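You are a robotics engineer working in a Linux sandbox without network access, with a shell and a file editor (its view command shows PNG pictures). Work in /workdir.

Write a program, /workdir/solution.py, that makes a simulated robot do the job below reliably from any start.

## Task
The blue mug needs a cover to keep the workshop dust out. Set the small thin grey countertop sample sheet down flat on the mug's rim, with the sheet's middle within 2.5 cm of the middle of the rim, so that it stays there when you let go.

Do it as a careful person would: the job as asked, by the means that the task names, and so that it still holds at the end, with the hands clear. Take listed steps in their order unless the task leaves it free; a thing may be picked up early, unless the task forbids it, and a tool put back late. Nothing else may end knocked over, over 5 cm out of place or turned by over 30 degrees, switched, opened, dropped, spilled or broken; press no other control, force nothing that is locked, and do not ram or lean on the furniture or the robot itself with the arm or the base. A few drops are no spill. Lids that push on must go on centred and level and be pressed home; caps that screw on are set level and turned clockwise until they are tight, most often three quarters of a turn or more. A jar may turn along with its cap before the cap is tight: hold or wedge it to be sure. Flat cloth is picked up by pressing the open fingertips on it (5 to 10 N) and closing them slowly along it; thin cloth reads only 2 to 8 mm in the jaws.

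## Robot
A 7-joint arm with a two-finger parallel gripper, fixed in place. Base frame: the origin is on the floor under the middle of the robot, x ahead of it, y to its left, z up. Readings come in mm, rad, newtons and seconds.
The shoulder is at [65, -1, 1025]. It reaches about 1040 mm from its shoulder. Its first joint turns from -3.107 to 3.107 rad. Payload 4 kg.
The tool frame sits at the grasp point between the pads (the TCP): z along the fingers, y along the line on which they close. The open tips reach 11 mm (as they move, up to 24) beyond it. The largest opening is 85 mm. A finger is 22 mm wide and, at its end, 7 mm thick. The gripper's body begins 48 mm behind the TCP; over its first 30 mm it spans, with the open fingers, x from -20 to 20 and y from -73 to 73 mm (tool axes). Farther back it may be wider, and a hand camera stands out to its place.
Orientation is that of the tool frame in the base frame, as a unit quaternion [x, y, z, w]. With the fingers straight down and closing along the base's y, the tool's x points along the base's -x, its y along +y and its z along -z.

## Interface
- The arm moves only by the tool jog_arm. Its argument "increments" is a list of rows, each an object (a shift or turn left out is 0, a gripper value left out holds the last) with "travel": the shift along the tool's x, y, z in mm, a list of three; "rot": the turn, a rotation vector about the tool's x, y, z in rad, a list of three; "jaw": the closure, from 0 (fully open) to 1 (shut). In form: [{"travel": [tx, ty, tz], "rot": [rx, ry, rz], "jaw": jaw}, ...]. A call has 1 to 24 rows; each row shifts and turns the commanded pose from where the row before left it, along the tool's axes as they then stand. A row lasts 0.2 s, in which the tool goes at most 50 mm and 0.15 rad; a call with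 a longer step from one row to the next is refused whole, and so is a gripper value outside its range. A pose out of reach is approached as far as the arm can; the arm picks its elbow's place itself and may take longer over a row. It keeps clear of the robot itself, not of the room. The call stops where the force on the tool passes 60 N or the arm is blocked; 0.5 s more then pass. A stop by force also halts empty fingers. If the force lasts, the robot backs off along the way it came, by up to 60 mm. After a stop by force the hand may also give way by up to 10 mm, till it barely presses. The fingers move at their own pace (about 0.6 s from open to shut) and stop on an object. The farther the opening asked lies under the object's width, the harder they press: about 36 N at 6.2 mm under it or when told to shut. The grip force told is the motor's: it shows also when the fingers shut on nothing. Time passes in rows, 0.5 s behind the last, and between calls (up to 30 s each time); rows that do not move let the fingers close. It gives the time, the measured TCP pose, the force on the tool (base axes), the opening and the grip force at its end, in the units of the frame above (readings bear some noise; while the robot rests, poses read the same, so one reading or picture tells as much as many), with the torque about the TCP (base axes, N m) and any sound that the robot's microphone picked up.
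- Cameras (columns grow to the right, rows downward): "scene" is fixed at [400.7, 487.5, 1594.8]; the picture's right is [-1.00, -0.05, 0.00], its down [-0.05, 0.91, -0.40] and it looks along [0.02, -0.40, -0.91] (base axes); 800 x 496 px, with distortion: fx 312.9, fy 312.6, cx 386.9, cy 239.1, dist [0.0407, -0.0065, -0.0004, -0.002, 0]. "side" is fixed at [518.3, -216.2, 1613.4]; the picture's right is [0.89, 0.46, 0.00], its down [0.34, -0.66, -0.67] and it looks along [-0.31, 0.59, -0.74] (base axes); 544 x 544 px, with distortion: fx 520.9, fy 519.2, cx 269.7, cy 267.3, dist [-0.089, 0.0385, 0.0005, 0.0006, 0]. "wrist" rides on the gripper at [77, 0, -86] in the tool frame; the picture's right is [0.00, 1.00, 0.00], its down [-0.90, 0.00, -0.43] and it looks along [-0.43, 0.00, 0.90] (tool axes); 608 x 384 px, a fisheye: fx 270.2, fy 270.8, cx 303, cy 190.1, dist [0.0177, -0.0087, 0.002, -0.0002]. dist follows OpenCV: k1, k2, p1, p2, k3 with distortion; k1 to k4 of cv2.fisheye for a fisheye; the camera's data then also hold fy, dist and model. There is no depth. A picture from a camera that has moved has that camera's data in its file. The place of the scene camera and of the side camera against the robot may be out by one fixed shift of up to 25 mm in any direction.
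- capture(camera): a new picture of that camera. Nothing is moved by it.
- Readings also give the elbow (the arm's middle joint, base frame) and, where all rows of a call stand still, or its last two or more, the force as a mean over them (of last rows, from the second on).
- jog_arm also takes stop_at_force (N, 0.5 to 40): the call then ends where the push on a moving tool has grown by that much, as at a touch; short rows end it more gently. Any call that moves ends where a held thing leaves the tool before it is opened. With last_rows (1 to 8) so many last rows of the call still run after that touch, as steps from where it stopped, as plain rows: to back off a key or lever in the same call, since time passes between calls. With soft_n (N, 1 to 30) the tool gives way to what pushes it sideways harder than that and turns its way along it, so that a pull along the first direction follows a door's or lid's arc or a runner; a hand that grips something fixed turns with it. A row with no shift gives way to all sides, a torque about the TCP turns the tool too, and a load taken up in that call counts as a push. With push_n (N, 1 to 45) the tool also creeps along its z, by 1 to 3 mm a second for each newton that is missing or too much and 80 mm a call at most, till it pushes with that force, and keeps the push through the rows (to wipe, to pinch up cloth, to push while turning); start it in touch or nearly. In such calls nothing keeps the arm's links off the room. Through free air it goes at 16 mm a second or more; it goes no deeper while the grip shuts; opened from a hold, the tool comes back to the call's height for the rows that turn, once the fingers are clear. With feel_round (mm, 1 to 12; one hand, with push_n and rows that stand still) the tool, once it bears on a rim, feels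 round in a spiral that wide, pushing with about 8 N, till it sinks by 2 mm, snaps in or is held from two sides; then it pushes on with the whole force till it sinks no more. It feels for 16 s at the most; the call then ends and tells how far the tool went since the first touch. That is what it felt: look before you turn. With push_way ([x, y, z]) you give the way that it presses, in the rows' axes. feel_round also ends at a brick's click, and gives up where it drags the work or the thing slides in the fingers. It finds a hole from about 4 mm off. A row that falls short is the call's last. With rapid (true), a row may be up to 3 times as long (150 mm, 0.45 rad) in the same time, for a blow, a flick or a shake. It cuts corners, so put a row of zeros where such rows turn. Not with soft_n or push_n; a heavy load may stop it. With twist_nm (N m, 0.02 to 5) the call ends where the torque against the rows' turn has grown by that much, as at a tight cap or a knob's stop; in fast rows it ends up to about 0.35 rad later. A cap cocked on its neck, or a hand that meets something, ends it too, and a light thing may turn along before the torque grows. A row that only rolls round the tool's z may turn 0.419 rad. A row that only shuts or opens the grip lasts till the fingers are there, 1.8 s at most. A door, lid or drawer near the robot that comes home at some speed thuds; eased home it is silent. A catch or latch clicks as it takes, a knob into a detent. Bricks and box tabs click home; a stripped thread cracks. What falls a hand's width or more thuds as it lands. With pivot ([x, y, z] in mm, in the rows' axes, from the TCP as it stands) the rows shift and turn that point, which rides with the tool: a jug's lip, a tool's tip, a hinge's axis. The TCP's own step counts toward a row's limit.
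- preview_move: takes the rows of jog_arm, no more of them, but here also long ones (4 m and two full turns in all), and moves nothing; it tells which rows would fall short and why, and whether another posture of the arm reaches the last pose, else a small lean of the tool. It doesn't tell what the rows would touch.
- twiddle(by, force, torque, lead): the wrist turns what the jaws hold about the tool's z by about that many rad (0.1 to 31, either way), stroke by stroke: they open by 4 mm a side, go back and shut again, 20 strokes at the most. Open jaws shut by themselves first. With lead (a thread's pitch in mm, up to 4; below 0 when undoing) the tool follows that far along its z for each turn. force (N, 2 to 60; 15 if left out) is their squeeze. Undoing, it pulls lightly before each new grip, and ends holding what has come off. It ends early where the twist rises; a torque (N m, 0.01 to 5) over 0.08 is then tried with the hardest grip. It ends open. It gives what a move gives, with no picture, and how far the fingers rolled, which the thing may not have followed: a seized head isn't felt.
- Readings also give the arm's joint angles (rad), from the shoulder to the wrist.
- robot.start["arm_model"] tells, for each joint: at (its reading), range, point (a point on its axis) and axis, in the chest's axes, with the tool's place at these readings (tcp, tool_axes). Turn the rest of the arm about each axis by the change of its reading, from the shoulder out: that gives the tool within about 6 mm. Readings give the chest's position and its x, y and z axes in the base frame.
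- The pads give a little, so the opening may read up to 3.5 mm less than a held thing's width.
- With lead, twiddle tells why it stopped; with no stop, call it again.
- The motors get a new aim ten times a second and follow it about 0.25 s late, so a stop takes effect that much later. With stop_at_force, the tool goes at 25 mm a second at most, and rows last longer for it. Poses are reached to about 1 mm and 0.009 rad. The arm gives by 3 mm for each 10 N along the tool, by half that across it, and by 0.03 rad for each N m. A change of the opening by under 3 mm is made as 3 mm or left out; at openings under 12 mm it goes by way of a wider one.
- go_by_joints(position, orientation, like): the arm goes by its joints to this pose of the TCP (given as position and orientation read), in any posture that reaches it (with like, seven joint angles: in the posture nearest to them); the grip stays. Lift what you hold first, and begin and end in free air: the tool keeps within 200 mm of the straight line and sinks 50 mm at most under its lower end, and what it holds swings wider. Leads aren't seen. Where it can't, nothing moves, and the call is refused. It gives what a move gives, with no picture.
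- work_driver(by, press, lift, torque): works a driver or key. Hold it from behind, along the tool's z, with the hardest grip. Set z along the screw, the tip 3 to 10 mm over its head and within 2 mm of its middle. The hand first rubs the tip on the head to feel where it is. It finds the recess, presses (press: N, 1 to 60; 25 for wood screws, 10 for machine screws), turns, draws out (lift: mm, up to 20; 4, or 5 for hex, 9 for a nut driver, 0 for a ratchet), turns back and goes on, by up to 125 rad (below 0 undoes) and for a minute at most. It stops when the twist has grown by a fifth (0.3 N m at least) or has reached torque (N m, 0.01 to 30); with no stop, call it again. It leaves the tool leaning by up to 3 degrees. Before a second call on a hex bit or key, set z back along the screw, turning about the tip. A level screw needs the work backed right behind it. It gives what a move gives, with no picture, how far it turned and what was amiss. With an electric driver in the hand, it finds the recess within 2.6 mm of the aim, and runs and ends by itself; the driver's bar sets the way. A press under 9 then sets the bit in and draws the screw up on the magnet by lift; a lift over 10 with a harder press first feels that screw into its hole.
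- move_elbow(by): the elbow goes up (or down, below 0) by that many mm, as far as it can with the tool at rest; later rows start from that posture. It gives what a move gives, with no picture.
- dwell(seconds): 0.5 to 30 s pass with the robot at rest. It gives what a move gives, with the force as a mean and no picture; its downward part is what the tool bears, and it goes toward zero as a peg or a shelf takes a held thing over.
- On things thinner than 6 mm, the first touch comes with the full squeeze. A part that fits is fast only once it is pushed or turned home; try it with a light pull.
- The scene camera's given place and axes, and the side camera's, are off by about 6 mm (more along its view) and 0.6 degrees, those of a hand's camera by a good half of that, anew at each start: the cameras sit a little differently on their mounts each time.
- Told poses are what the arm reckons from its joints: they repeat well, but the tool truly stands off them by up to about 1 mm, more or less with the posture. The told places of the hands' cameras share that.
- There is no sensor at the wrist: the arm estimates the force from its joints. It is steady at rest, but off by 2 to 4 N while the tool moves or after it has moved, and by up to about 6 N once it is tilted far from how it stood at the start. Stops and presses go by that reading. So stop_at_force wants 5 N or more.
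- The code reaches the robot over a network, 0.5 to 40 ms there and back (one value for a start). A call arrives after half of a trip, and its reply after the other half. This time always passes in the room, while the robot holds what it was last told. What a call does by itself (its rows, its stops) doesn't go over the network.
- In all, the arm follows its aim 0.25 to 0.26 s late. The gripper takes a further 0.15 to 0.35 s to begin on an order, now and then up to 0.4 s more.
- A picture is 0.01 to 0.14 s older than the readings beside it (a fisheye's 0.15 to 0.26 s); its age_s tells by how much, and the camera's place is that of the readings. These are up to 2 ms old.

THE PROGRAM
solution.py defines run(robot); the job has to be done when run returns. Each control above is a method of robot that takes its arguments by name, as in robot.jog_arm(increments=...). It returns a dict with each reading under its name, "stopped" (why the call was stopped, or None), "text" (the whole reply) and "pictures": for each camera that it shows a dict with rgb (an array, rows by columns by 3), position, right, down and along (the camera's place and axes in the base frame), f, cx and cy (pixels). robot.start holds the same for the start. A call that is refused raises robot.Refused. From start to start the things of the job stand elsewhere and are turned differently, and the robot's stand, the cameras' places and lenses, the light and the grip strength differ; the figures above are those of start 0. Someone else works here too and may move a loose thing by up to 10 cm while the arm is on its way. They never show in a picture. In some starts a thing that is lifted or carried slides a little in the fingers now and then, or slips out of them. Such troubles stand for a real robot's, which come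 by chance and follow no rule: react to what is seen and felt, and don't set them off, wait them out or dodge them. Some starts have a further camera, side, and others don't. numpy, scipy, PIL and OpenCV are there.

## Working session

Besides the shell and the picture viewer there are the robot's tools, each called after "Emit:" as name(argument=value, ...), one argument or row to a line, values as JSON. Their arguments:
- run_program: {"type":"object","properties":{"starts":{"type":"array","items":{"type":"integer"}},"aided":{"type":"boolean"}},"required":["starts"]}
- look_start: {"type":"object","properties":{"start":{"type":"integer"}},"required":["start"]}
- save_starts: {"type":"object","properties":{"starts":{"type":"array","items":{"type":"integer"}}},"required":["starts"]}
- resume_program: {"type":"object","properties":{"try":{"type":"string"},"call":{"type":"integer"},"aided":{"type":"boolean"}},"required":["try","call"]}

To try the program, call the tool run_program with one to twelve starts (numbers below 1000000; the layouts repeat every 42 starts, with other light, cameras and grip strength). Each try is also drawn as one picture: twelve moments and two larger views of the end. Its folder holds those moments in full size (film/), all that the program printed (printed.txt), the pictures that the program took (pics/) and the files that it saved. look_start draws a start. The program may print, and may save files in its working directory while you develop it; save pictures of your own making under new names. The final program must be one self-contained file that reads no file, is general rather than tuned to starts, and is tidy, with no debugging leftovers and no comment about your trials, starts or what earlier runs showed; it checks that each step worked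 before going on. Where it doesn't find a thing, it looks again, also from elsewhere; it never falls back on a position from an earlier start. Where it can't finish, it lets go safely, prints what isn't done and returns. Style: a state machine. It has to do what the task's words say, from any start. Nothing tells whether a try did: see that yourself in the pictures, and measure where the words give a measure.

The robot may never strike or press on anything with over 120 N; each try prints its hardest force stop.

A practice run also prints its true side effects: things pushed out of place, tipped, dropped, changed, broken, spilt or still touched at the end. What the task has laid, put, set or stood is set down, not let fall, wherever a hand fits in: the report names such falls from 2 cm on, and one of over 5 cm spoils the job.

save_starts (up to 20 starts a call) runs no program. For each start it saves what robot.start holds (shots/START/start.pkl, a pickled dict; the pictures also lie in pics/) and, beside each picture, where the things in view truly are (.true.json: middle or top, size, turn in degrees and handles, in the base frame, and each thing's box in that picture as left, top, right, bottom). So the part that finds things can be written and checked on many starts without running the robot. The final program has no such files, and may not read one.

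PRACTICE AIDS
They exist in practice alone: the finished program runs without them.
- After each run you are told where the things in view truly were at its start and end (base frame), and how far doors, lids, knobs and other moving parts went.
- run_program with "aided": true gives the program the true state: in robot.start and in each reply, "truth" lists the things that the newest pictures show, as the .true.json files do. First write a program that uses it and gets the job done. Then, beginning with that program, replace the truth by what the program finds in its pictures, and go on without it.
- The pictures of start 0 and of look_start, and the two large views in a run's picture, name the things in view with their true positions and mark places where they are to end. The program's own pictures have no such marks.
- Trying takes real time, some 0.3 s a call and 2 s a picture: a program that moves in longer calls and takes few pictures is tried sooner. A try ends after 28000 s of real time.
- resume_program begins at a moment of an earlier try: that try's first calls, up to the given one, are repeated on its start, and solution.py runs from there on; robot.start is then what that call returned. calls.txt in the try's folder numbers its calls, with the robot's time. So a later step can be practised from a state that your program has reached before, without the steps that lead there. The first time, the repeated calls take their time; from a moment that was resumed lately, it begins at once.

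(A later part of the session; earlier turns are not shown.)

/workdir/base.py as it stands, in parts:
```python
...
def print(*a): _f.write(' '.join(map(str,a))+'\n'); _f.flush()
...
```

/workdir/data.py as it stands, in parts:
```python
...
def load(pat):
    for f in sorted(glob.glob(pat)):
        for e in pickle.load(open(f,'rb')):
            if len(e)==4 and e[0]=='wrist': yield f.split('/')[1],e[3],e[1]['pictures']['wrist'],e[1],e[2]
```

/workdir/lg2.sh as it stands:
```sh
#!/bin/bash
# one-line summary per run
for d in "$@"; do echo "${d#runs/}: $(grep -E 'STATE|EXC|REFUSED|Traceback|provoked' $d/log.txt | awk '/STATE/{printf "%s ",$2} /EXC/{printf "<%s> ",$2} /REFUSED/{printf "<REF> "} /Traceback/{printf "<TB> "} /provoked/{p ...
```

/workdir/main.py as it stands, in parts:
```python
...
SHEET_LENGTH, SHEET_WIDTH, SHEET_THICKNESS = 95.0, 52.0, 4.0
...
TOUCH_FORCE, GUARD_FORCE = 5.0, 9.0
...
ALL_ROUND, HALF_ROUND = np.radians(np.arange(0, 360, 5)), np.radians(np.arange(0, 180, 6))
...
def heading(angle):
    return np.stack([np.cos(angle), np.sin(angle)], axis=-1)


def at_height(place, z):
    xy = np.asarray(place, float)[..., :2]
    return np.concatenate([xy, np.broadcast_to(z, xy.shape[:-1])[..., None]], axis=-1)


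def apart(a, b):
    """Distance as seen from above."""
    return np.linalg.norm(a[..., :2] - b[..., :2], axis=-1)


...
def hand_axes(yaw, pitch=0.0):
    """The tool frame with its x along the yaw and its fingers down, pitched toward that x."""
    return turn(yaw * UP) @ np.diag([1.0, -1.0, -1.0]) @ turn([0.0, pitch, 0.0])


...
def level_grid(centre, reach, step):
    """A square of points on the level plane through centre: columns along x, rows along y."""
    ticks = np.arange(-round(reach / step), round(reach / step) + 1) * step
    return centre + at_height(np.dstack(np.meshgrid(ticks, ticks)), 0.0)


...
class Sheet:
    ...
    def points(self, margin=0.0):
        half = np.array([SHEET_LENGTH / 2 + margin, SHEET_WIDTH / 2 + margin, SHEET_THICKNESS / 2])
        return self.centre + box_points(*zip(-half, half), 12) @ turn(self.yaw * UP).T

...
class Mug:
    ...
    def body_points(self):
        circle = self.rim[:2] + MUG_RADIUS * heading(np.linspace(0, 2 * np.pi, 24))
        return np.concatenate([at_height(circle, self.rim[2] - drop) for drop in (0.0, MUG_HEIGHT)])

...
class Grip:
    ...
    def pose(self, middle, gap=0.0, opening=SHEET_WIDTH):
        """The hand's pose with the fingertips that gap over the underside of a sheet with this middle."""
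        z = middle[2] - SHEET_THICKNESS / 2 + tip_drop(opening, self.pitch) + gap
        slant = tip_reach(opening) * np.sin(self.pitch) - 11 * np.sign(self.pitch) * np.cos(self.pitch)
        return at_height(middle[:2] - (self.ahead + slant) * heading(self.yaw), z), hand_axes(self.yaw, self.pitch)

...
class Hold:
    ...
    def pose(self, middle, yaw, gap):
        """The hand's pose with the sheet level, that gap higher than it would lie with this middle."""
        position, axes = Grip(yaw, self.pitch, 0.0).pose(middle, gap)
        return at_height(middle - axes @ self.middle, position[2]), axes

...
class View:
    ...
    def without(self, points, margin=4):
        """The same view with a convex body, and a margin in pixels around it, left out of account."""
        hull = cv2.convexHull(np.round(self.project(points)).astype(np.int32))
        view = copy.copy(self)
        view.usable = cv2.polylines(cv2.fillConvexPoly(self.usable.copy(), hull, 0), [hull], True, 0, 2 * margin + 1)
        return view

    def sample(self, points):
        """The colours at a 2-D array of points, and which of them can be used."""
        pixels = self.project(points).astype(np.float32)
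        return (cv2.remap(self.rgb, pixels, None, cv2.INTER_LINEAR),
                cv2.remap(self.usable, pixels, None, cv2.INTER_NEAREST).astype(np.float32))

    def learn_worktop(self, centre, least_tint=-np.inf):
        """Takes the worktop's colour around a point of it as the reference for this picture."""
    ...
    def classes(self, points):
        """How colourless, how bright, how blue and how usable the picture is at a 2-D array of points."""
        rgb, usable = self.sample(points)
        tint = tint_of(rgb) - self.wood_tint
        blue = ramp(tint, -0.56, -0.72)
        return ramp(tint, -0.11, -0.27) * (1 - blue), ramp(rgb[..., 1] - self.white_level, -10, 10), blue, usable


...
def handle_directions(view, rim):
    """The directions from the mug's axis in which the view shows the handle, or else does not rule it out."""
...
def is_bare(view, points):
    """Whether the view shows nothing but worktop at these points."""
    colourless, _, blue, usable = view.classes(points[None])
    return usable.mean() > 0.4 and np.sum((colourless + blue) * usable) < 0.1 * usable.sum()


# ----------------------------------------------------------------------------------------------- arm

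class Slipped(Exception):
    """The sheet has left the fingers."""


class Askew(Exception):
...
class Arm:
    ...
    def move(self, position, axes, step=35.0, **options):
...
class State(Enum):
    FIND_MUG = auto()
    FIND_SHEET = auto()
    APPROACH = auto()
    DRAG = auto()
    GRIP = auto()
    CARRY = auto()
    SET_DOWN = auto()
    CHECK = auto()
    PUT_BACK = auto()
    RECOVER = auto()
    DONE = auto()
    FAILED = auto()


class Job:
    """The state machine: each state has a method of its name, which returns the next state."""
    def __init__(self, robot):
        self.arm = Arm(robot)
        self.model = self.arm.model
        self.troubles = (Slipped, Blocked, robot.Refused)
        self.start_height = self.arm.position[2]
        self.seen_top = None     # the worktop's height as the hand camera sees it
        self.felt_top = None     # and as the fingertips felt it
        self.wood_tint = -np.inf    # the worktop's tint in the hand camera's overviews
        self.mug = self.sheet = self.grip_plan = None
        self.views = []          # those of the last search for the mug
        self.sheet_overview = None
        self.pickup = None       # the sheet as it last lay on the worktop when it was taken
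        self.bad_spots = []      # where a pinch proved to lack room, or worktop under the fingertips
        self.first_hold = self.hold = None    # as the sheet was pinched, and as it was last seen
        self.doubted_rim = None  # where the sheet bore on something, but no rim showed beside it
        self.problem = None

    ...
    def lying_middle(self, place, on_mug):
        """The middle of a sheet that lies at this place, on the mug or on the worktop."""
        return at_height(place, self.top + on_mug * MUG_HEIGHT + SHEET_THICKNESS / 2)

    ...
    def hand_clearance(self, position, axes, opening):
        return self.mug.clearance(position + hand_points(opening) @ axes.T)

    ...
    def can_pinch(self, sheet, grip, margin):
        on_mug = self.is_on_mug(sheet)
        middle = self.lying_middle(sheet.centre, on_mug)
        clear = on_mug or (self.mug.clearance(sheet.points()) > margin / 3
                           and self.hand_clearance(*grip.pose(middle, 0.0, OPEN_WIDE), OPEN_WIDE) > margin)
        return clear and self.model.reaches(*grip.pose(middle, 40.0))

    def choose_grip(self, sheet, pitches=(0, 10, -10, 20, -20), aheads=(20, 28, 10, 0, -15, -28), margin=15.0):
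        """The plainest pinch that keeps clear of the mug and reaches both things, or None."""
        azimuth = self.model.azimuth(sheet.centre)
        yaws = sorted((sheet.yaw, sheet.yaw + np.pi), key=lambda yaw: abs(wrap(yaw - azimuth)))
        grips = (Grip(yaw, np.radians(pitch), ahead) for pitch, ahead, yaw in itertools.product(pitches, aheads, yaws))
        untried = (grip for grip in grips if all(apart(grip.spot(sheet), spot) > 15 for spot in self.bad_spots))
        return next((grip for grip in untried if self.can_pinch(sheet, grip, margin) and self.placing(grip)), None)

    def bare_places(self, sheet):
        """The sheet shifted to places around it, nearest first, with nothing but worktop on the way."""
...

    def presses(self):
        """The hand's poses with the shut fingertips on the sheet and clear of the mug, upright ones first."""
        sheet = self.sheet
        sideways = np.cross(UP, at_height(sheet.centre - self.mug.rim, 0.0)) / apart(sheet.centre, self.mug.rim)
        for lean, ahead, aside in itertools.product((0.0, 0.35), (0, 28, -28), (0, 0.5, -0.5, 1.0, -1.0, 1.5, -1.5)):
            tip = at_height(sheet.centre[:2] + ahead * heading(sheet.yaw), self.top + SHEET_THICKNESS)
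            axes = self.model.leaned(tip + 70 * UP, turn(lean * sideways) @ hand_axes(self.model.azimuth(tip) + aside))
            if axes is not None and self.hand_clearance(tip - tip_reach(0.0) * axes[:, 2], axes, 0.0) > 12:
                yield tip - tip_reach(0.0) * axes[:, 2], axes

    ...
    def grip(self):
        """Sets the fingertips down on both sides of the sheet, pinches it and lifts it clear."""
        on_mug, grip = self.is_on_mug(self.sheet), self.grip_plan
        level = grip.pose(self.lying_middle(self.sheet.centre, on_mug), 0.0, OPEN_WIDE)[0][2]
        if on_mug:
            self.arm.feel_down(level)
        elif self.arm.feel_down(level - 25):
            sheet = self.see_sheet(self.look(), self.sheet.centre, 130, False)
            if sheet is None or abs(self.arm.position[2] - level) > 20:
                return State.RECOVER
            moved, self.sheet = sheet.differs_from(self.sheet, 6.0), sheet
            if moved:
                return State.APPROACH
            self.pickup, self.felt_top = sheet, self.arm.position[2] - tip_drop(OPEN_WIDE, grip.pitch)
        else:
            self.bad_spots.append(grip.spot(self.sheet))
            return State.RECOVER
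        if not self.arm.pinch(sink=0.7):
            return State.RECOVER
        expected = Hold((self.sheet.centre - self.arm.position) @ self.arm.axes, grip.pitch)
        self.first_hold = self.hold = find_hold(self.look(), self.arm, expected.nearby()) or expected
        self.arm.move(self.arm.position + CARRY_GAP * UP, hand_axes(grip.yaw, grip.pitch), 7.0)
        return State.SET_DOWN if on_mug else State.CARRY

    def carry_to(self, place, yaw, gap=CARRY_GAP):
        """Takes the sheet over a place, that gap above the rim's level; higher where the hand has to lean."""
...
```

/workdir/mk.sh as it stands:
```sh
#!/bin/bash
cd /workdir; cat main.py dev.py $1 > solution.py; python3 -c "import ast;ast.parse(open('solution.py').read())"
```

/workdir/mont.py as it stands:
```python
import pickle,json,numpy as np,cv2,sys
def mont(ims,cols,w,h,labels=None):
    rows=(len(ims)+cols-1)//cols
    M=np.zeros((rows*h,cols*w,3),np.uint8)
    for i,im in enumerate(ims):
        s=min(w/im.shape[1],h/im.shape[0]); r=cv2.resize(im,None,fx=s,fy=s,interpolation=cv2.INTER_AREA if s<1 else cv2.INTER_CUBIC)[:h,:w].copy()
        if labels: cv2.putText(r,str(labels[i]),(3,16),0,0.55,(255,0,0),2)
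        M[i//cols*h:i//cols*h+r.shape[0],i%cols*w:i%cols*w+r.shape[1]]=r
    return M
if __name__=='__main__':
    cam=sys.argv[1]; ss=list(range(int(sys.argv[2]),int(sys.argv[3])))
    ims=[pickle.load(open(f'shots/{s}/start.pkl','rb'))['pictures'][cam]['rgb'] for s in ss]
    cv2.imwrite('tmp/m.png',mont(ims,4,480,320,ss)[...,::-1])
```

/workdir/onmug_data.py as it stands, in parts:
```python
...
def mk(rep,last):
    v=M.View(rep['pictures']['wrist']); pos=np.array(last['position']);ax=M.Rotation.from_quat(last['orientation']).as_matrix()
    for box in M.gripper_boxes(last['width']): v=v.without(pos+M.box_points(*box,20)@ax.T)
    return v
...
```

```bash
cd /workdir; cat > edge_ev.py <<'E'
import pickle,glob,numpy as np,re,ast,cv2,sys
import main as M
from onmug_data import mk
from mont import mont
out=[]
for d in sorted(glob.glob('runs/02[0-3]_*')):
    L=pickle.load(open(d+'/log.pkl','rb')); txt=open(d+'/log.txt').read()
    i=next(i for i,e in enumerate(L) if e[3]=='approach')-1
    while L[i][0]!='wrist': i-=1
    pre=txt[:txt.index('STATE approach')]
    l=[x for x in pre.split('\n') if 'est top' in x][-1]
    top=float(l.split()[2]); rim=np.array(ast.literal_eval(re.search(r'mug (\[[^\]]*\])',l).group(1)))
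    m=re.search(r'sheet (\[[^\]]*\]) (-?\d+)',l); sheet=M.Sheet(np.array(ast.literal_eval(m.group(1))),np.radians(float(m.group(2))))
    v=mk(L[i][1],L[i][2]); v.learn_worktop(M.at_height(v.origin,top))
    out.append((d,v,sheet,M.Mug(rim,M.ALL_ROUND),top))
pickle.dump(out,open('tmp/edge.pkl','wb'))
E
python3 edge_ev.py; cat > edge_ev2.py <<'E'
import pickle,numpy as np,cv2
import main as M
from mont import mont
D=pickle.load(open('tmp/edge.pkl','rb')); R=[]
for d,v,sheet,mug,top in D:
    w=v.without(sheet.points(),6).without(mug.body_points(),3)
    ring=sheet.centre+M.at_height(np.array([75,90,105])[:,None,None]*M.heading(M.ALL_ROUND),0.0)
    c,b,bl,u=w.classes(ring); void=np.sum(c*(1-b)*u)/u.sum()
    g=M.level_grid(sheet.centre,200,2); rgb,us=w.sample(g); c,b,bl,us=w.classes(g)
    im=rgb.copy(); im[us==0]*=0.4; k=(c*(1-b)*us)[..., None]; im=im*(1-.5*k)+.5*k*np.array([255,0,255]); im=im.astype(np.uint8).copy()
    cv2.circle(im,(100,100),45,(0,255,0),1)
    R.append((void,u.mean(),d[5:],im))
R.sort(key=lambda r:-r[0])
print([(r[2][9:],round(float(r[0]),2),round(float(r[1]),2)) for r in R])
cv2.imwrite('tmp/m.png',mont([r[3] for r in R[:24]],6,201,201,['%s %.2f'%(r[2][9:],r[0]) for r in R[:24]])[...,::-1])
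E
python3 edge_ev2.py
```

```text
[('115', 0.31, 0.98), ('119', 0.28, 0.94), ('112', 0.28, 1.0), ('123', 0.27, 0.93), ('128', 0.26, 0.81), ('131', 0.25, 0.95), ('110', 0.24, 0.78), ('121', 0.22, 0.98), ('116', 0.22, 1.0), ('126', 0.19, 1.0), ('104', 0.16, 1.0), ('140', 0.16, 0.63), ('108', 0.15, 1.0), ('132', 0.14, 0.79), ('106', 0.14, 0.88), ('100', 0.14, 1.0), ('106', 0.13, 0.88), ('130', 0.12, 0.83), ('122', 0.12, 1.0), ('3002', 0.1, 1.0), ('114', 0.09, 1.0), ('117', 0.07, 1.0), ('133', 0.06, 1.0), ('4003', 0.0, 1.0), ('111', 0.0, 1.0), ('109', 0.0, 1.0), ('139', 0.0, 1.0), ('105', 0.0, 1.0), ('135', 0.0, 1.0), ('127', 0.0, 1.0), ('138', 0.0, 0.87), ('136', 0.0, 0.99), ('2001', 0.0, 1.0), ('103', 0.0, 1.0), ('113', 0.0, 1.0), ('129', 0.0, 1.0), ('141', 0.0, 1.0), ('137', 0.0, 1.0), ('120', 0.0, 1.0), ('120', 0.0, 1.0), ('118', 0.0, 1.0), ('107', 0.0, 1.0), ('134', 0.0, 1.0), ('102', 0.0, 1.0), ('101', 0.0, 0.95), ('124', 0.0, 1.0), ('125', 0.0, 1.0), ('1000', 0.0, 1.0)]
```

View /workdir/tmp/m.png

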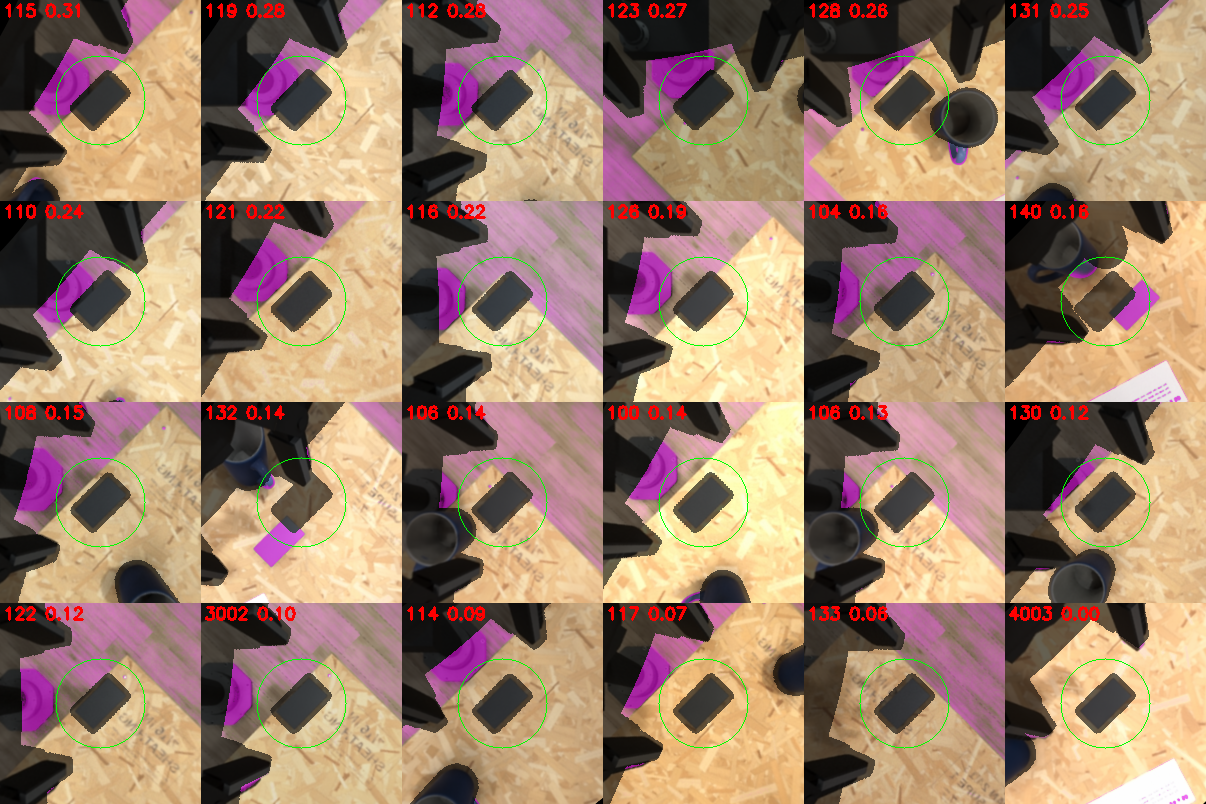

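```bash
cd /workdir; cp main.py main_v3.py; python3 - <<'E'
s=open('main.py').read()
s=s.replace('''    return usable.mean() > 0.4 and np.sum((colourless + blue) * usable) < 0.1 * usable.sum()
''','''    return usable.mean() > 0.4 and np.sum((colourless + blue) * usable) < 0.1 * usable.sum()


def is_near_edge(view, place):
    """Whether the view shows floor so near a place on the worktop that a sheet dropped there might fall off."""
    around = place + at_height(np.multiply.outer([75, 90, 105], heading(ALL_ROUND)), 0.0)
    colourless, bright, _, usable = view.classes(around)
    return np.sum(colourless * (1 - bright) * usable) > 0.02 * usable.sum()
''')
s=s.replace('''    def presses(self):
''','''    def lifting_place(self):
        """The nearest place away from the worktop's edge to which the hand has a wide berth, or else None."""
        view, grip = self.sheet_overview.without(self.mug.body_points(), 3), self.grip_plan
        first = grip.pose(self.lying_middle(self.pickup.centre, False))[0]
        berth = min(self.hand_clearance(first, self.arm.axes, SHEET_WIDTH) - 1, 50)
        for place in itertools.chain([self.pickup], self.bare_places(self.pickup)):
            path = np.linspace(first, first + place.centre - self.pickup.centre, 7)
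            if (not is_near_edge(view, place.centre) and self.can_pinch(place, grip, 0.0)
                    and min(self.hand_clearance(p, self.arm.axes, SHEET_WIDTH) for p in path) > berth):
                return place
        return None

    def presses(self):
''')
open('main.py','w').write(s)
E
cat > edge_ev3.py <<'E'
import pickle,numpy as np,cv2,time,types,re
import main as M
from mont import mont
D=pickle.load(open('tmp/edge.pkl','rb')); R=[]
for d,v,sheet,mug,top in D:
    n=int(d.split('start')[1]); st=pickle.load(open('shots/%d/start.pkl'%(n%42),'rb'))
    rob=types.SimpleNamespace(start=st,Refused=Exception); J=M.Job(rob)
    J.seen_top=top; mug.handles=M.handle_directions(v,mug.rim); 
    if not len(mug.handles): mug.handles=M.ALL_ROUND
    J.mug=mug; J.sheet=J.pickup=sheet; J.sheet_overview=v.without(sheet.points(),6)
    g=J.grip_plan=J.choose_grip(sheet)
    if g is None: continue
    J.arm.axes=M.hand_axes(g.yaw,g.pitch); t=time.time(); p=J.lifting_place(); t=time.time()-t
    if p is sheet: continue
    G=M.level_grid(sheet.centre,280,2.8); rgb,us=v.sample(G); im=rgb.copy(); im[us==0]*=.4; im=im.astype(np.uint8).copy()
    if p: 
        q=(100+(p.centre-sheet.centre)[:2]/2.8).astype(int); cv2.arrowedLine(im,(100,100),tuple(map(int,q)),(0,255,0),2); cv2.circle(im,tuple(map(int,q)),32,(0,255,0),1)
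    R.append((im,'%d %s %.1fs'%(n,p and round(float(M.apart(p.centre,sheet.centre))),t)))
print([r[1] for r in R])
cv2.imwrite('tmp/m.png',mont([r[0] for r in R[:24]],6,201,201,[r[1] for r in R[:24]])[...,::-1])
E
python3 edge_ev3.py; grep -h -E 'STATE|CHANGE mug' runs/01[0-9]*/log.txt runs/02[4-6]*/log.txt | awk '/STATE/{s=$2} /CHANGE/{c[s]++} END{for(k in c)print k,c[k]}'
```

```text
['100 60 0.0s', '104 60 0.1s', '106 None 1.3s', '108 None 0.8s', '110 90 0.1s', '112 90 0.0s', '114 30 0.0s', '115 90 0.1s', '116 90 0.2s', '117 30 0.0s', '119 90 0.1s', '121 60 0.1s', '122 60 0.1s', '123 90 0.1s', '106 None 1.3s', '126 60 0.1s', '128 120 0.1s', '130 90 0.1s', '131 60 0.0s', '133 30 0.0s', '3002 60 0.1s']
approach 1
find_mug 2
```

View /workdir/tmp/m.png

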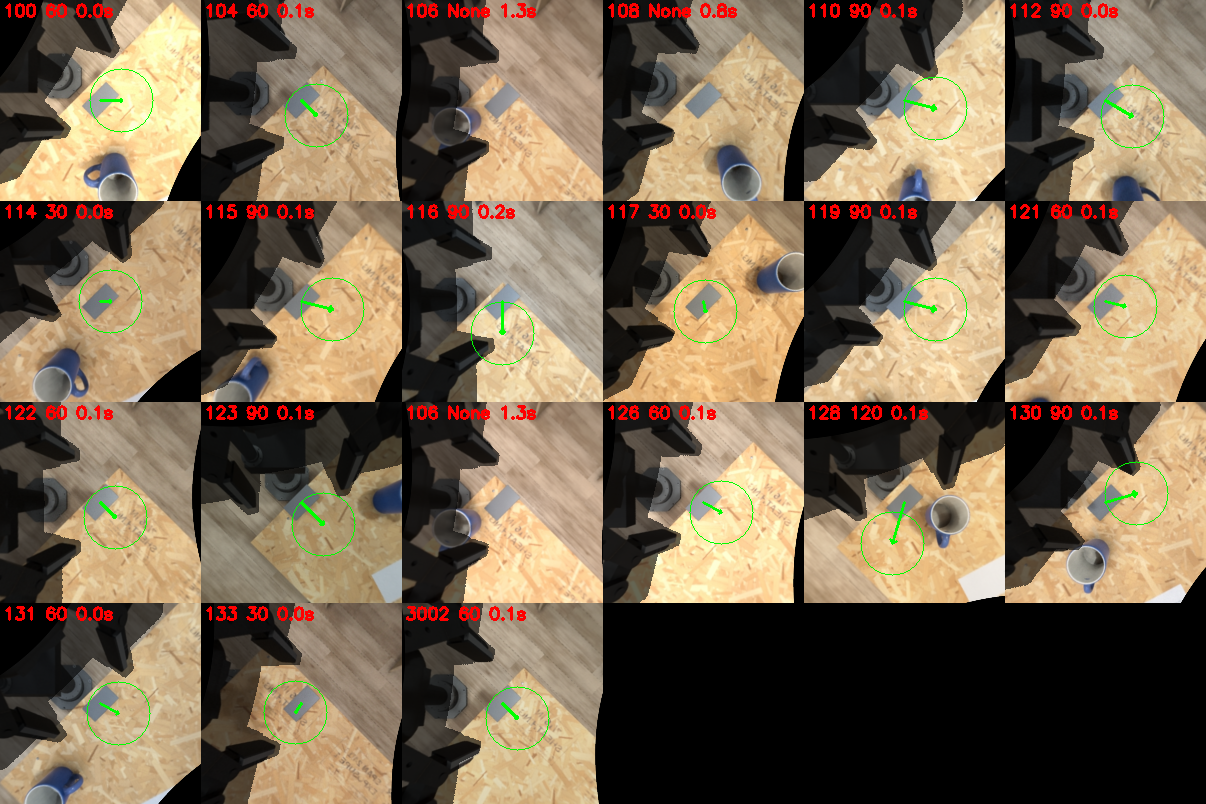

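```bash
cd /workdir; python3 - <<'E'
s=open('main.py').read()
a=s.index('def is_near_edge'); b=s.index('# ----------------------------------------------------------------------------------------------- arm')
s=s[:a]+'''def floor_share(view, place, unseen=0.0):
    """How much of the ring in which a sheet dropped at this place might end lies beyond the worktop's edge."""
    ring = place + at_height(np.multiply.outer([75, 90, 105], heading(ALL_ROUND)), 0.0)
    colourless, bright, _, usable = view.classes(ring)
    return np.mean(np.where(usable > 0, colourless * (1 - bright), unseen))


'''+s[b:]
a=s.index('    def lifting_place'); b=s.index('    def presses')
s=s[:a]+'''    def lifting_place(self):
        """Where to raise the pinched sheet: well in from the worktop's edge, if the way there is clear."""
        view, grip, pickup = self.sheet_overview.without(self.mug.body_points(), 3), self.grip_plan, self.pickup
        if floor_share(view, pickup.centre) < 0.02:
            return pickup

        def is_clear(place):
            path = np.linspace(*(self.lying_middle(end.centre, False) for end in (pickup, place)), 7)
            gaps = [self.hand_clearance(*grip.pose(middle), SHEET_WIDTH) for middle in path]
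            return min(gaps) > min(gaps[0] - 1, 40) and self.can_pinch(place, grip, 7.0)

        near = itertools.takewhile(lambda place: apart(place.centre, pickup.centre) < 160, self.bare_places(pickup))
        return min([pickup, *filter(is_clear, near)],
                   key=lambda place: floor_share(view, place.centre, 0.1) + apart(place.centre, pickup.centre) / 5000)

'''+s[b:]
open('main.py','w').write(s)
E
sed -i 's/if p is sheet: continue/if M.floor_share(J.sheet_overview.without(mug.body_points(),3),sheet.centre)<.02: continue/' edge_ev3.py; python3 edge_ev3.py
```

```text
['100 60 0.3s', '104 150 2.2s', '106 60 0.7s', '108 150 0.6s', '110 150 0.7s', '112 150 0.3s', '114 30 0.4s', '115 150 1.2s', '116 150 1.2s', '117 30 0.8s', '119 150 0.9s', '121 60 1.1s', '122 150 1.8s', '123 150 0.8s', '106 30 0.8s', '126 150 1.6s', '128 120 0.2s', '130 150 0.2s', '131 150 0.8s', '133 30 2.3s', '3002 150 2.3s']
```

View /workdir/tmp/m.png

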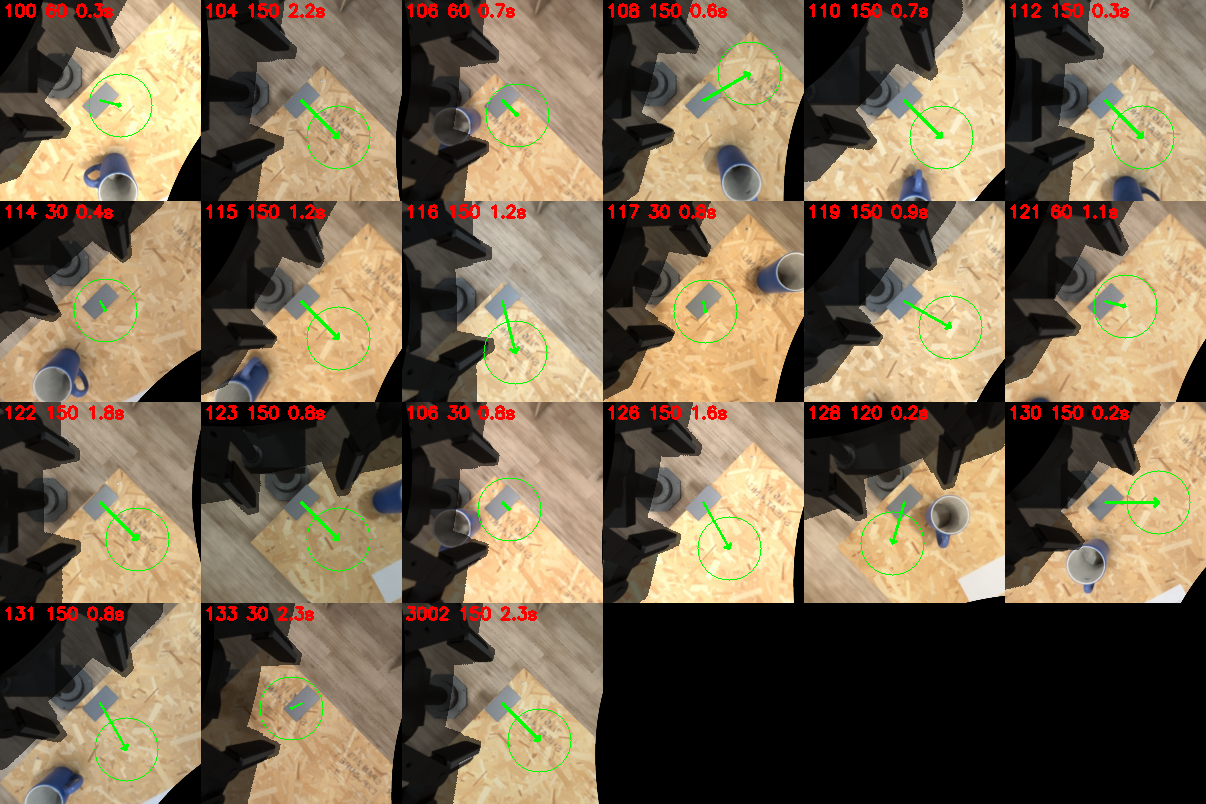

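```bash
cd /workdir; cat > tmp/d108.py <<'E'
import sys; sys.path.insert(0,'.')
import pickle,numpy as np,types
import main as M
D=pickle.load(open('tmp/edge.pkl','rb'))
d,v,sheet,mug,top=[x for x in D if x[0].endswith('start108')][0]
st=pickle.load(open('shots/24/start.pkl','rb')); J=M.Job(types.SimpleNamespace(start=st,Refused=Exception))
J.seen_top=top; mug.handles=M.handle_directions(v,mug.rim); J.mug=mug; J.sheet=J.pickup=sheet; J.sheet_overview=v.without(sheet.points(),6)
g=J.grip_plan=J.choose_grip(sheet); print(g,sheet,mug.rim,len(mug.handles))
view=J.sheet_overview.without(mug.body_points(),3)
for p in J.bare_places(sheet):
    s=(p.centre-sheet.centre)[:2]
    if np.linalg.norm(s)>100: break
    print(s.round(),round(M.floor_share(view,p.centre),3),J.can_pinch(p,g,7.0),round(J.hand_clearance(*g.pose(J.lying_middle(p.centre,False)),52)))
E
python3 tmp/d108.py | head -30; grep -m2 'est top.*grip' runs/02*_start108/log.txt
```

```text
Grip(yaw=np.float64(5.497787143782138), pitch=np.float64(0.0), ahead=20) Sheet(centre=array([500.4, 132.1, 887. ]), yaw=np.float64(2.356194490192345), score=0.0) [573.8 292.4 980. ] 20
[30.  0.] 0.06 False 8
[29.  8.] 0.043 False 1
[26. 15.] 0.032 False -5
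[21. 21.] 0.026 False -6
[15. 26.] 0.028 False -5
[ 8. 29.] 0.042 False -7
[ 0. 30.] 0.056 False -2
[-8. 29.] 0.087 False 3
[-15.  26.] 0.115 False 10
[-21.  21.] 0.16 True 18
[-26.  15.] 0.201 True 25
[-29.   8.] 0.234 True 33
[-30.   0.] 0.258 True 39
[ 15. -26.] 0.139 True 37
[ 21. -21.] 0.12 True 31
[ 26. -15.] 0.104 True 24
[29. -8.] 0.078 True 16
[60.  0.] 0.028 False 17
[58. 16.] 0.011 False 4
[52. 30.] 0.0 False -4
[16. 58.] 0.003 False -7
[ 0. 60.] 0.004 False -7
[-16.  58.] 0.036 False -3
[-30.  52.] 0.089 False 3
[-42.  42.] 0.165 True 18
[-52.  30.] 0.219 True 33
[ 42. -42.] 0.1 True 49
[ 52. -30.] 0.084 True 38
[ 58. -16.] 0.049 True 27
   est top 887.0 None mug [569.1, 292.0, 980.0] n 3 sheet [495.6, 132.4, 889.0] 135 grip 315 0 20
   est top 887.0 888.9 mug [569.1, 292.0, 980.0] n 3 sheet [495.6, 132.4, 889.0] 135 grip 315 0 20
```

```bash
cd /workdir; python3 - <<'E'
s=open('main.py').read()
s=s.replace("floor_share(view, place.centre, 0.1) + apart(place.centre, pickup.centre) / 5000)","floor_share(view, place.centre, 0.05) + apart(place.centre, pickup.centre) / 4000)")
s=s.replace('''        return State.SET_DOWN if on_mug else State.CARRY

    def carry_to''','''        return State.SET_DOWN if on_mug else State.LEAVE_EDGE

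    def leave_edge(self):
        """Takes the sheet in from the worktop's edge while it is still low, so that a slip cannot lose it."""
        place = self.lifting_place()
        shift, self.sheet, self.pickup = place.centre - self.pickup.centre, place, place
        self.arm.move(self.arm.position + shift, self.arm.axes, 12.0, stop_at_force=GUARD_FORCE)
        return State.CARRY

    def carry_to''')
s=s.replace('''    GRIP = auto()
''','''    GRIP = auto()
    LEAVE_EDGE = auto()
''')
s=s.replace("self.pickup = None       # the sheet as it last lay on the worktop when it was taken","self.pickup = None       # the sheet as it would lie at the place from which it is raised")
open('main.py','w').write(s)
E
python3 edge_ev3.py; sed -i 's/s\/carry\/C\/g;/s\/carry\/C\/g; s\/leave_edge\/E\/g;/' lg2.sh; cat onmug_ev2.py
```

```text
['100 60 0.3s', '104 90 2.2s', '106 60 0.7s', '108 120 0.6s', '110 90 0.6s', '112 90 0.3s', '114 30 0.3s', '115 90 1.1s', '116 150 1.3s', '117 30 0.7s', '119 90 1.0s', '121 60 1.2s', '122 90 1.9s', '123 90 0.8s', '106 30 0.8s', '126 60 1.5s', '128 120 0.2s', '130 90 0.2s', '131 90 0.9s', '133 30 2.4s', '3002 60 2.2s']
import sys,pickle,numpy as np,time
import main as M
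from onmug_data import *
M.COVER_MATCH=-9
out=[]
for k,(d,i,st,rep,last,rim,s) in enumerate(items()):
    if k%2!=int(sys.argv[1]): continue
    if s is None and (st not in('find_mug',)): continue
    v=mk(rep,last); v.learn_worktop(M.at_height(v.origin,rim[2]-95))
    M.RIM_MATCH=9
    t=time.process_time(); x=M.find_cover(v,rim+5*M.UP,60); t=time.process_time()-t
    _,op=M.match_rim(v,M.match_rim(v,rim+5*M.UP,60,1.5,True)[0],5,.6,True)
    vv=v.without(x.points(),3); c=x.centre-2*M.UP
    r,sc=M.match_rim(vv,M.match_rim(vv,c,45,1.5,False)[0],5,.6,False)
    rel=np.linalg.norm(((x.centre-r)-(np.array(s['centre'],float)-rim))[:2]) if s else np.nan
    R=[round(float(x.score),2),round(float(x.centre[2]-rim[2]-2),1),round(float(sc),2),round(float(rel),1),round(float(op),2)]
    out.append((d[5:],i,st,s is not None,round(float(M.apart(v.origin,rim))),*R,round(t,2)))
pickle.dump(out,open(f'tmp/onmug{sys.argv[1]}.pkl','wb'))
```

View /workdir/tmp/m.png

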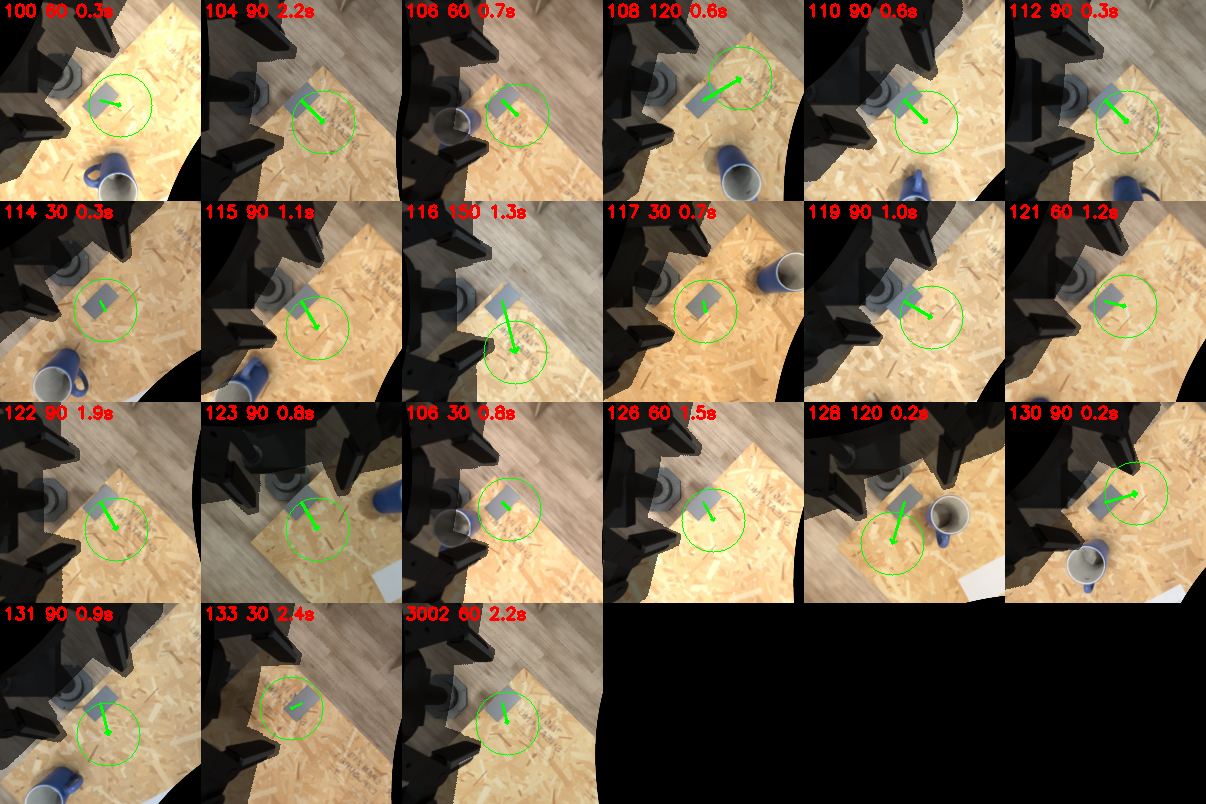

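```bash
cd /workdir; ./mk.sh; awk 'length>120' main.py; tail -3 solution.py
```

```text
        _p('END t', px.last['time_s'], 'cpu %.1f' % (_time.process_time() - t0))
        _pk.dump(_LOG, open('log.pkl', 'wb'))
def _hook(job, px): pass
```

Emit:
run_program(
  starts=[168,170,172,188,190,192,194,196,199,200,203,207],
)

```text
start 168: the program ran to its end; ended at 86 s after 60 calls; force stops 0; side effects: none; picture: runs/027_start168/film.png
truly, at the start (base frame, mm): countertop sample middle [486.0, 111.0, 891.0], turned -45.0 degrees; mug middle [256.0, 522.0, 936.0], turned 129.0 degrees
truly, at the end (base frame, mm): countertop sample middle [269.0, 508.0, 986.0], turned 41.0 degrees; mug middle [256.0, 522.0, 936.0], turned 129.0 degrees; cut list middle [537.0, 577.0, 889.0], its own corners [[413.0, 589.0, 889.0], [616.0, 481.0, 889.0], [661.0, 565.0, 889.0], [458.0, 673.0, 889.0]], 100% lying open

start 170: the program ran to its end; ended at 73 s after 47 calls; force stops 0; side effects: none; picture: runs/027_start170/film.png
truly, at the start (base frame, mm): countertop sample middle [192.0, 372.0, 891.0], turned -45.0 degrees; mug middle [286.0, 427.0, 936.0], turned 95.0 degrees
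truly, at the end (base frame, mm): countertop sample middle [287.0, 410.0, 986.0], turned 57.0 degrees; mug middle [286.0, 427.0, 936.0], turned 95.0 degrees; cut list middle [466.0, 577.0, 889.0], its own corners [[343.0, 589.0, 889.0], [546.0, 481.0, 889.0], [590.0, 565.0, 889.0], [387.0, 673.0, 889.0]], 100% lying open

start 172: the program ran to its end; ended at 73 s after 48 calls; force stops 0; side effects: none; picture: runs/027_start172/film.png
truly, at the start (base frame, mm): countertop sample middle [368.0, 217.0, 891.0], turned -45.0 degrees; mug middle [342.0, 374.0, 936.0], turned 92.0 degrees
truly, at the end (base frame, mm): countertop sample middle [345.0, 355.0, 986.0], turned -145.0 degrees; mug middle [342.0, 374.0, 936.0], turned 92.0 degrees; cut list middle [502.0, 542.0, 889.0], its own corners [[378.0, 554.0, 889.0], [581.0, 446.0, 889.0], [626.0, 530.0, 889.0], [423.0, 638.0, 889.0]], 100% lying open

start 188: the program ran to its end; ended at 163 s after 107 calls; force stops 0; side effects: none; picture: runs/027_start188/film.png
truly, at the start (base frame, mm): countertop sample middle [602.0, 77.0, 891.0], turned -45.0 degrees; mug middle [228.0, 495.0, 936.0], turned 172.0 degrees; cut list middle [573.0, 612.0, 889.0], its own corners [[449.0, 624.0, 889.0], [652.0, 516.0, 889.0], [697.0, 600.0, 889.0], [494.0, 708.0, 889.0]], 100% lying open
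truly, at the end (base frame, mm): countertop sample middle [248.0, 492.0, 986.0], turned 51.0 degrees; mug middle [228.0, 495.0, 936.0], turned 172.0 degrees; cut list middle [573.0, 612.0, 889.0], its own corners [[449.0, 624.0, 889.0], [652.0, 516.0, 889.0], [697.0, 600.0, 889.0], [494.0, 708.0, 889.0]], 100% lying open

start 190: the program ran to its end; ended at 78 s after 55 calls; force stops 0; side effects: none; picture: runs/027_start190/film.png
truly, at the start (base frame, mm): countertop sample middle [612.0, 55.0, 891.0], turned -45.0 degrees; mug middle [508.0, 126.0, 936.0], turned 119.0 degrees
truly, at the end (base frame, mm): countertop sample middle [520.0, 112.0, 986.0], turned 98.0 degrees; mug middle [508.0, 126.0, 936.0], turned 119.0 degrees
truly, parts that move: island near top drawer slides from 0 (shut) to 420 (open) mm: 0 at the start, 0 to 0 on the way, 0 at the end

start 192: the program ran to its end; ended at 74 s after 49 calls; force stops 0; side effects: none; picture: runs/027_start192/film.png
truly, at the start (base frame, mm): countertop sample middle [496.0, 135.0, 891.0], turned -45.0 degrees; mug middle [581.0, 311.0, 936.0], turned 56.0 degrees
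truly, at the end (base frame, mm): countertop sample middle [572.0, 295.0, 986.0], turned 12.0 degrees; mug middle [581.0, 311.0, 936.0], turned 56.0 degrees; cut list middle [537.0, 577.0, 889.0], its own corners [[413.0, 589.0, 889.0], [616.0, 481.0, 889.0], [661.0, 565.0, 889.0], [458.0, 673.0, 889.0]], 100% lying open

start 194: the program ran to its end; ended at 66 s after 49 calls; force stops 0; side effects: none; picture: runs/027_start194/film.png
truly, at the start (base frame, mm): countertop sample middle [363.0, 234.0, 891.0], turned -45.0 degrees; mug middle [395.0, 464.0, 936.0], turned -82.0 degrees; cut list middle [537.0, 577.0, 889.0], its own corners [[413.0, 589.0, 889.0], [616.0, 481.0, 889.0], [661.0, 565.0, 889.0], [458.0, 673.0, 889.0]], 100% lying open
truly, at the end (base frame, mm): countertop sample middle [394.0, 479.0, 986.0], turned 13.0 degrees; mug middle [395.0, 464.0, 936.0], turned -82.0 degrees; cut list middle [537.0, 577.0, 889.0], its own corners [[413.0, 589.0, 889.0], [616.0, 481.0, 889.0], [661.0, 565.0, 889.0], [458.0, 673.0, 889.0]], 100% lying open

start 196: the program ran to its end; ended at 71 s after 49 calls; force stops 0; side effects: none; picture: runs/027_start196/film.png
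truly, at the start (base frame, mm): countertop sample middle [479.0, 47.0, 891.0], turned -45.0 degrees; mug middle [554.0, 291.0, 936.0], turned -12.0 degrees
truly, at the end (base frame, mm): countertop sample middle [488.0, 257.0, 986.0], turned 24.0 degrees; mug middle [503.0, 255.0, 936.0], turned -10.0 degrees; cut list middle [466.0, 577.0, 889.0], its own corners [[343.0, 589.0, 889.0], [546.0, 481.0, 889.0], [590.0, 565.0, 889.0], [387.0, 673.0, 889.0]], 100% lying open

start 199: the program ran to its end; ended at 68 s after 50 calls; force stops 0; side effects: none; picture: runs/027_start199/film.png
truly, at the start (base frame, mm): countertop sample middle [405.0, 200.0, 891.0], turned -45.0 degrees; mug middle [281.0, 390.0, 936.0], turned -69.0 degrees
truly, at the end (base frame, mm): countertop sample middle [277.0, 406.0, 986.0], turned 53.0 degrees; mug middle [281.0, 390.0, 936.0], turned -69.0 degrees; cut list middle [502.0, 613.0, 889.0], its own corners [[378.0, 625.0, 889.0], [581.0, 517.0, 889.0], [626.0, 601.0, 889.0], [423.0, 708.0, 889.0]], 100% lying open

start 200: the program ran to its end; ended at 119 s after 75 calls; force stops 0; side effects: none; picture: runs/027_start200/film.png
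truly, at the start (base frame, mm): countertop sample middle [556.0, -3.0, 891.0], turned -45.0 degrees; mug middle [182.0, 502.0, 936.0], turned 54.0 degrees
truly, at the end (base frame, mm): countertop sample middle [174.0, 487.0, 986.0], turned 47.0 degrees; mug middle [182.0, 502.0, 936.0], turned 54.0 degrees; cut list middle [467.0, 577.0, 889.0], its own corners [[343.0, 589.0, 889.0], [546.0, 481.0, 889.0], [591.0, 565.0, 889.0], [387.0, 673.0, 889.0]], 100% lying open

start 203: the program ran to its end; ended at 68 s after 48 calls; force stops 0; side effects: none; picture: runs/027_start203/film.png
truly, at the start (base frame, mm): countertop sample middle [373.0, 223.0, 891.0], turned -45.0 degrees; mug middle [264.0, 552.0, 936.0], turned 157.0 degrees
truly, at the end (base frame, mm): countertop sample middle [282.0, 545.0, 986.0], turned 30.0 degrees; mug middle [264.0, 552.0, 936.0], turned 157.0 degrees; cut list middle [537.0, 577.0, 889.0], its own corners [[414.0, 589.0, 889.0], [617.0, 481.0, 889.0], [661.0, 565.0, 889.0], [458.0, 673.0, 889.0]], 100% lying open

start 207: the program ran to its end; ended at 77 s after 55 calls; force stops 0; side effects: none; picture: runs/027_start207/film.png
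truly, at the start (base frame, mm): countertop sample middle [146.0, 385.0, 891.0], turned -45.0 degrees; mug middle [396.0, 391.0, 936.0], turned 40.0 degrees; cut list middle [467.0, 577.0, 889.0], its own corners [[343.0, 589.0, 889.0], [546.0, 481.0, 889.0], [591.0, 565.0, 889.0], [387.0, 673.0, 889.0]], 100% lying open
truly, at the end (base frame, mm): countertop sample middle [381.0, 382.0, 986.0], turned -111.0 degrees; mug middle [396.0, 391.0, 936.0], turned 40.0 degrees; cut list middle [467.0, 577.0, 889.0], its own corners [[343.0, 589.0, 889.0], [546.0, 481.0, 889.0], [591.0, 565.0, 889.0], [387.0, 673.0, 889.0]], 100% lying open
```

```bash
cd /workdir; ./lg2.sh runs/027_*; grep -A4 'STATE leave_edge' runs/027_start194/log.txt | cut -c1-200; grep -h 'held thing left' runs/027_*/log.txt | cut -c1-120
```

```text
027_start168: F A A G E C S K  | 0m 
027_start170: F A G E C S K  | 0m 
027_start172: F A G E C S K  | 0m 
027_start188: F A G E C <Slipped> R F A G E C <Slipped> R F A G E C S K  | 0m 
027_start190: F A G E C S C S K  | 0m 
027_start192: F A G E C S K  | 0m 
027_start194: F A G E C S K  | 0m 
027_start196: F A G E C S K  | 0m 
027_start199: F A G E C S K  | 0m 
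027_start200: F A G E <Slipped> R F A G E C S K  | 0m 
027_start203: F A G E C S K  | 0m 
027_start207: F A A G E C S K  | 0m 
STATE leave_edge
   #31 jog_arm 8 {'stop_at_force': 9.0} t 48.0 p [422.9, 293.2, 925.7] F [0.6, -1.8, 0.2] w 52.1 gf 17.2 j [0.72, 0.49, 0.06, 1.62, -0.03, 1.04, -1.43] 
   est top 884.3 888.8 mug [392.2, 476.2, 977.3] n 3 sheet [436.8, 281.4, 886.3] 135 grip 315 0 20
STATE carry
   #32 jog_arm 5  t 49.5 p [421.9, 293.3, 1021.7] F [1.1, -0.1, -1.1] w 52.1 gf 17.2 j [0.72, 0.39, 0.07, 1.44, -0.03, 1.31, -1.43] 
   #35 jog_arm 5  t 54.2 p [632.4, 167.8, 988.9] F [-1.7, -0.7, 2.1] w 47.6 gf 0.0 j [0.6, 0.81, 0.78, 0.98, -0.54, 1.53
   #63 jog_arm 19  t 99.7 p [583.0, 205.7, 1020.8] F [-0.8, -1.9, 0.2] w 47.3 gf 0.1 j [0.61, 0.65, 0.5, 1.07, -0.3, 1.4
   #30 jog_arm 13 {'stop_at_force': 9.0} t 48.6 p [554.0, 57.3, 923.9] F [0.9, -0.5, 0.7] w 47.1 gf 0.1 j [0.66, 0.69, 0
```

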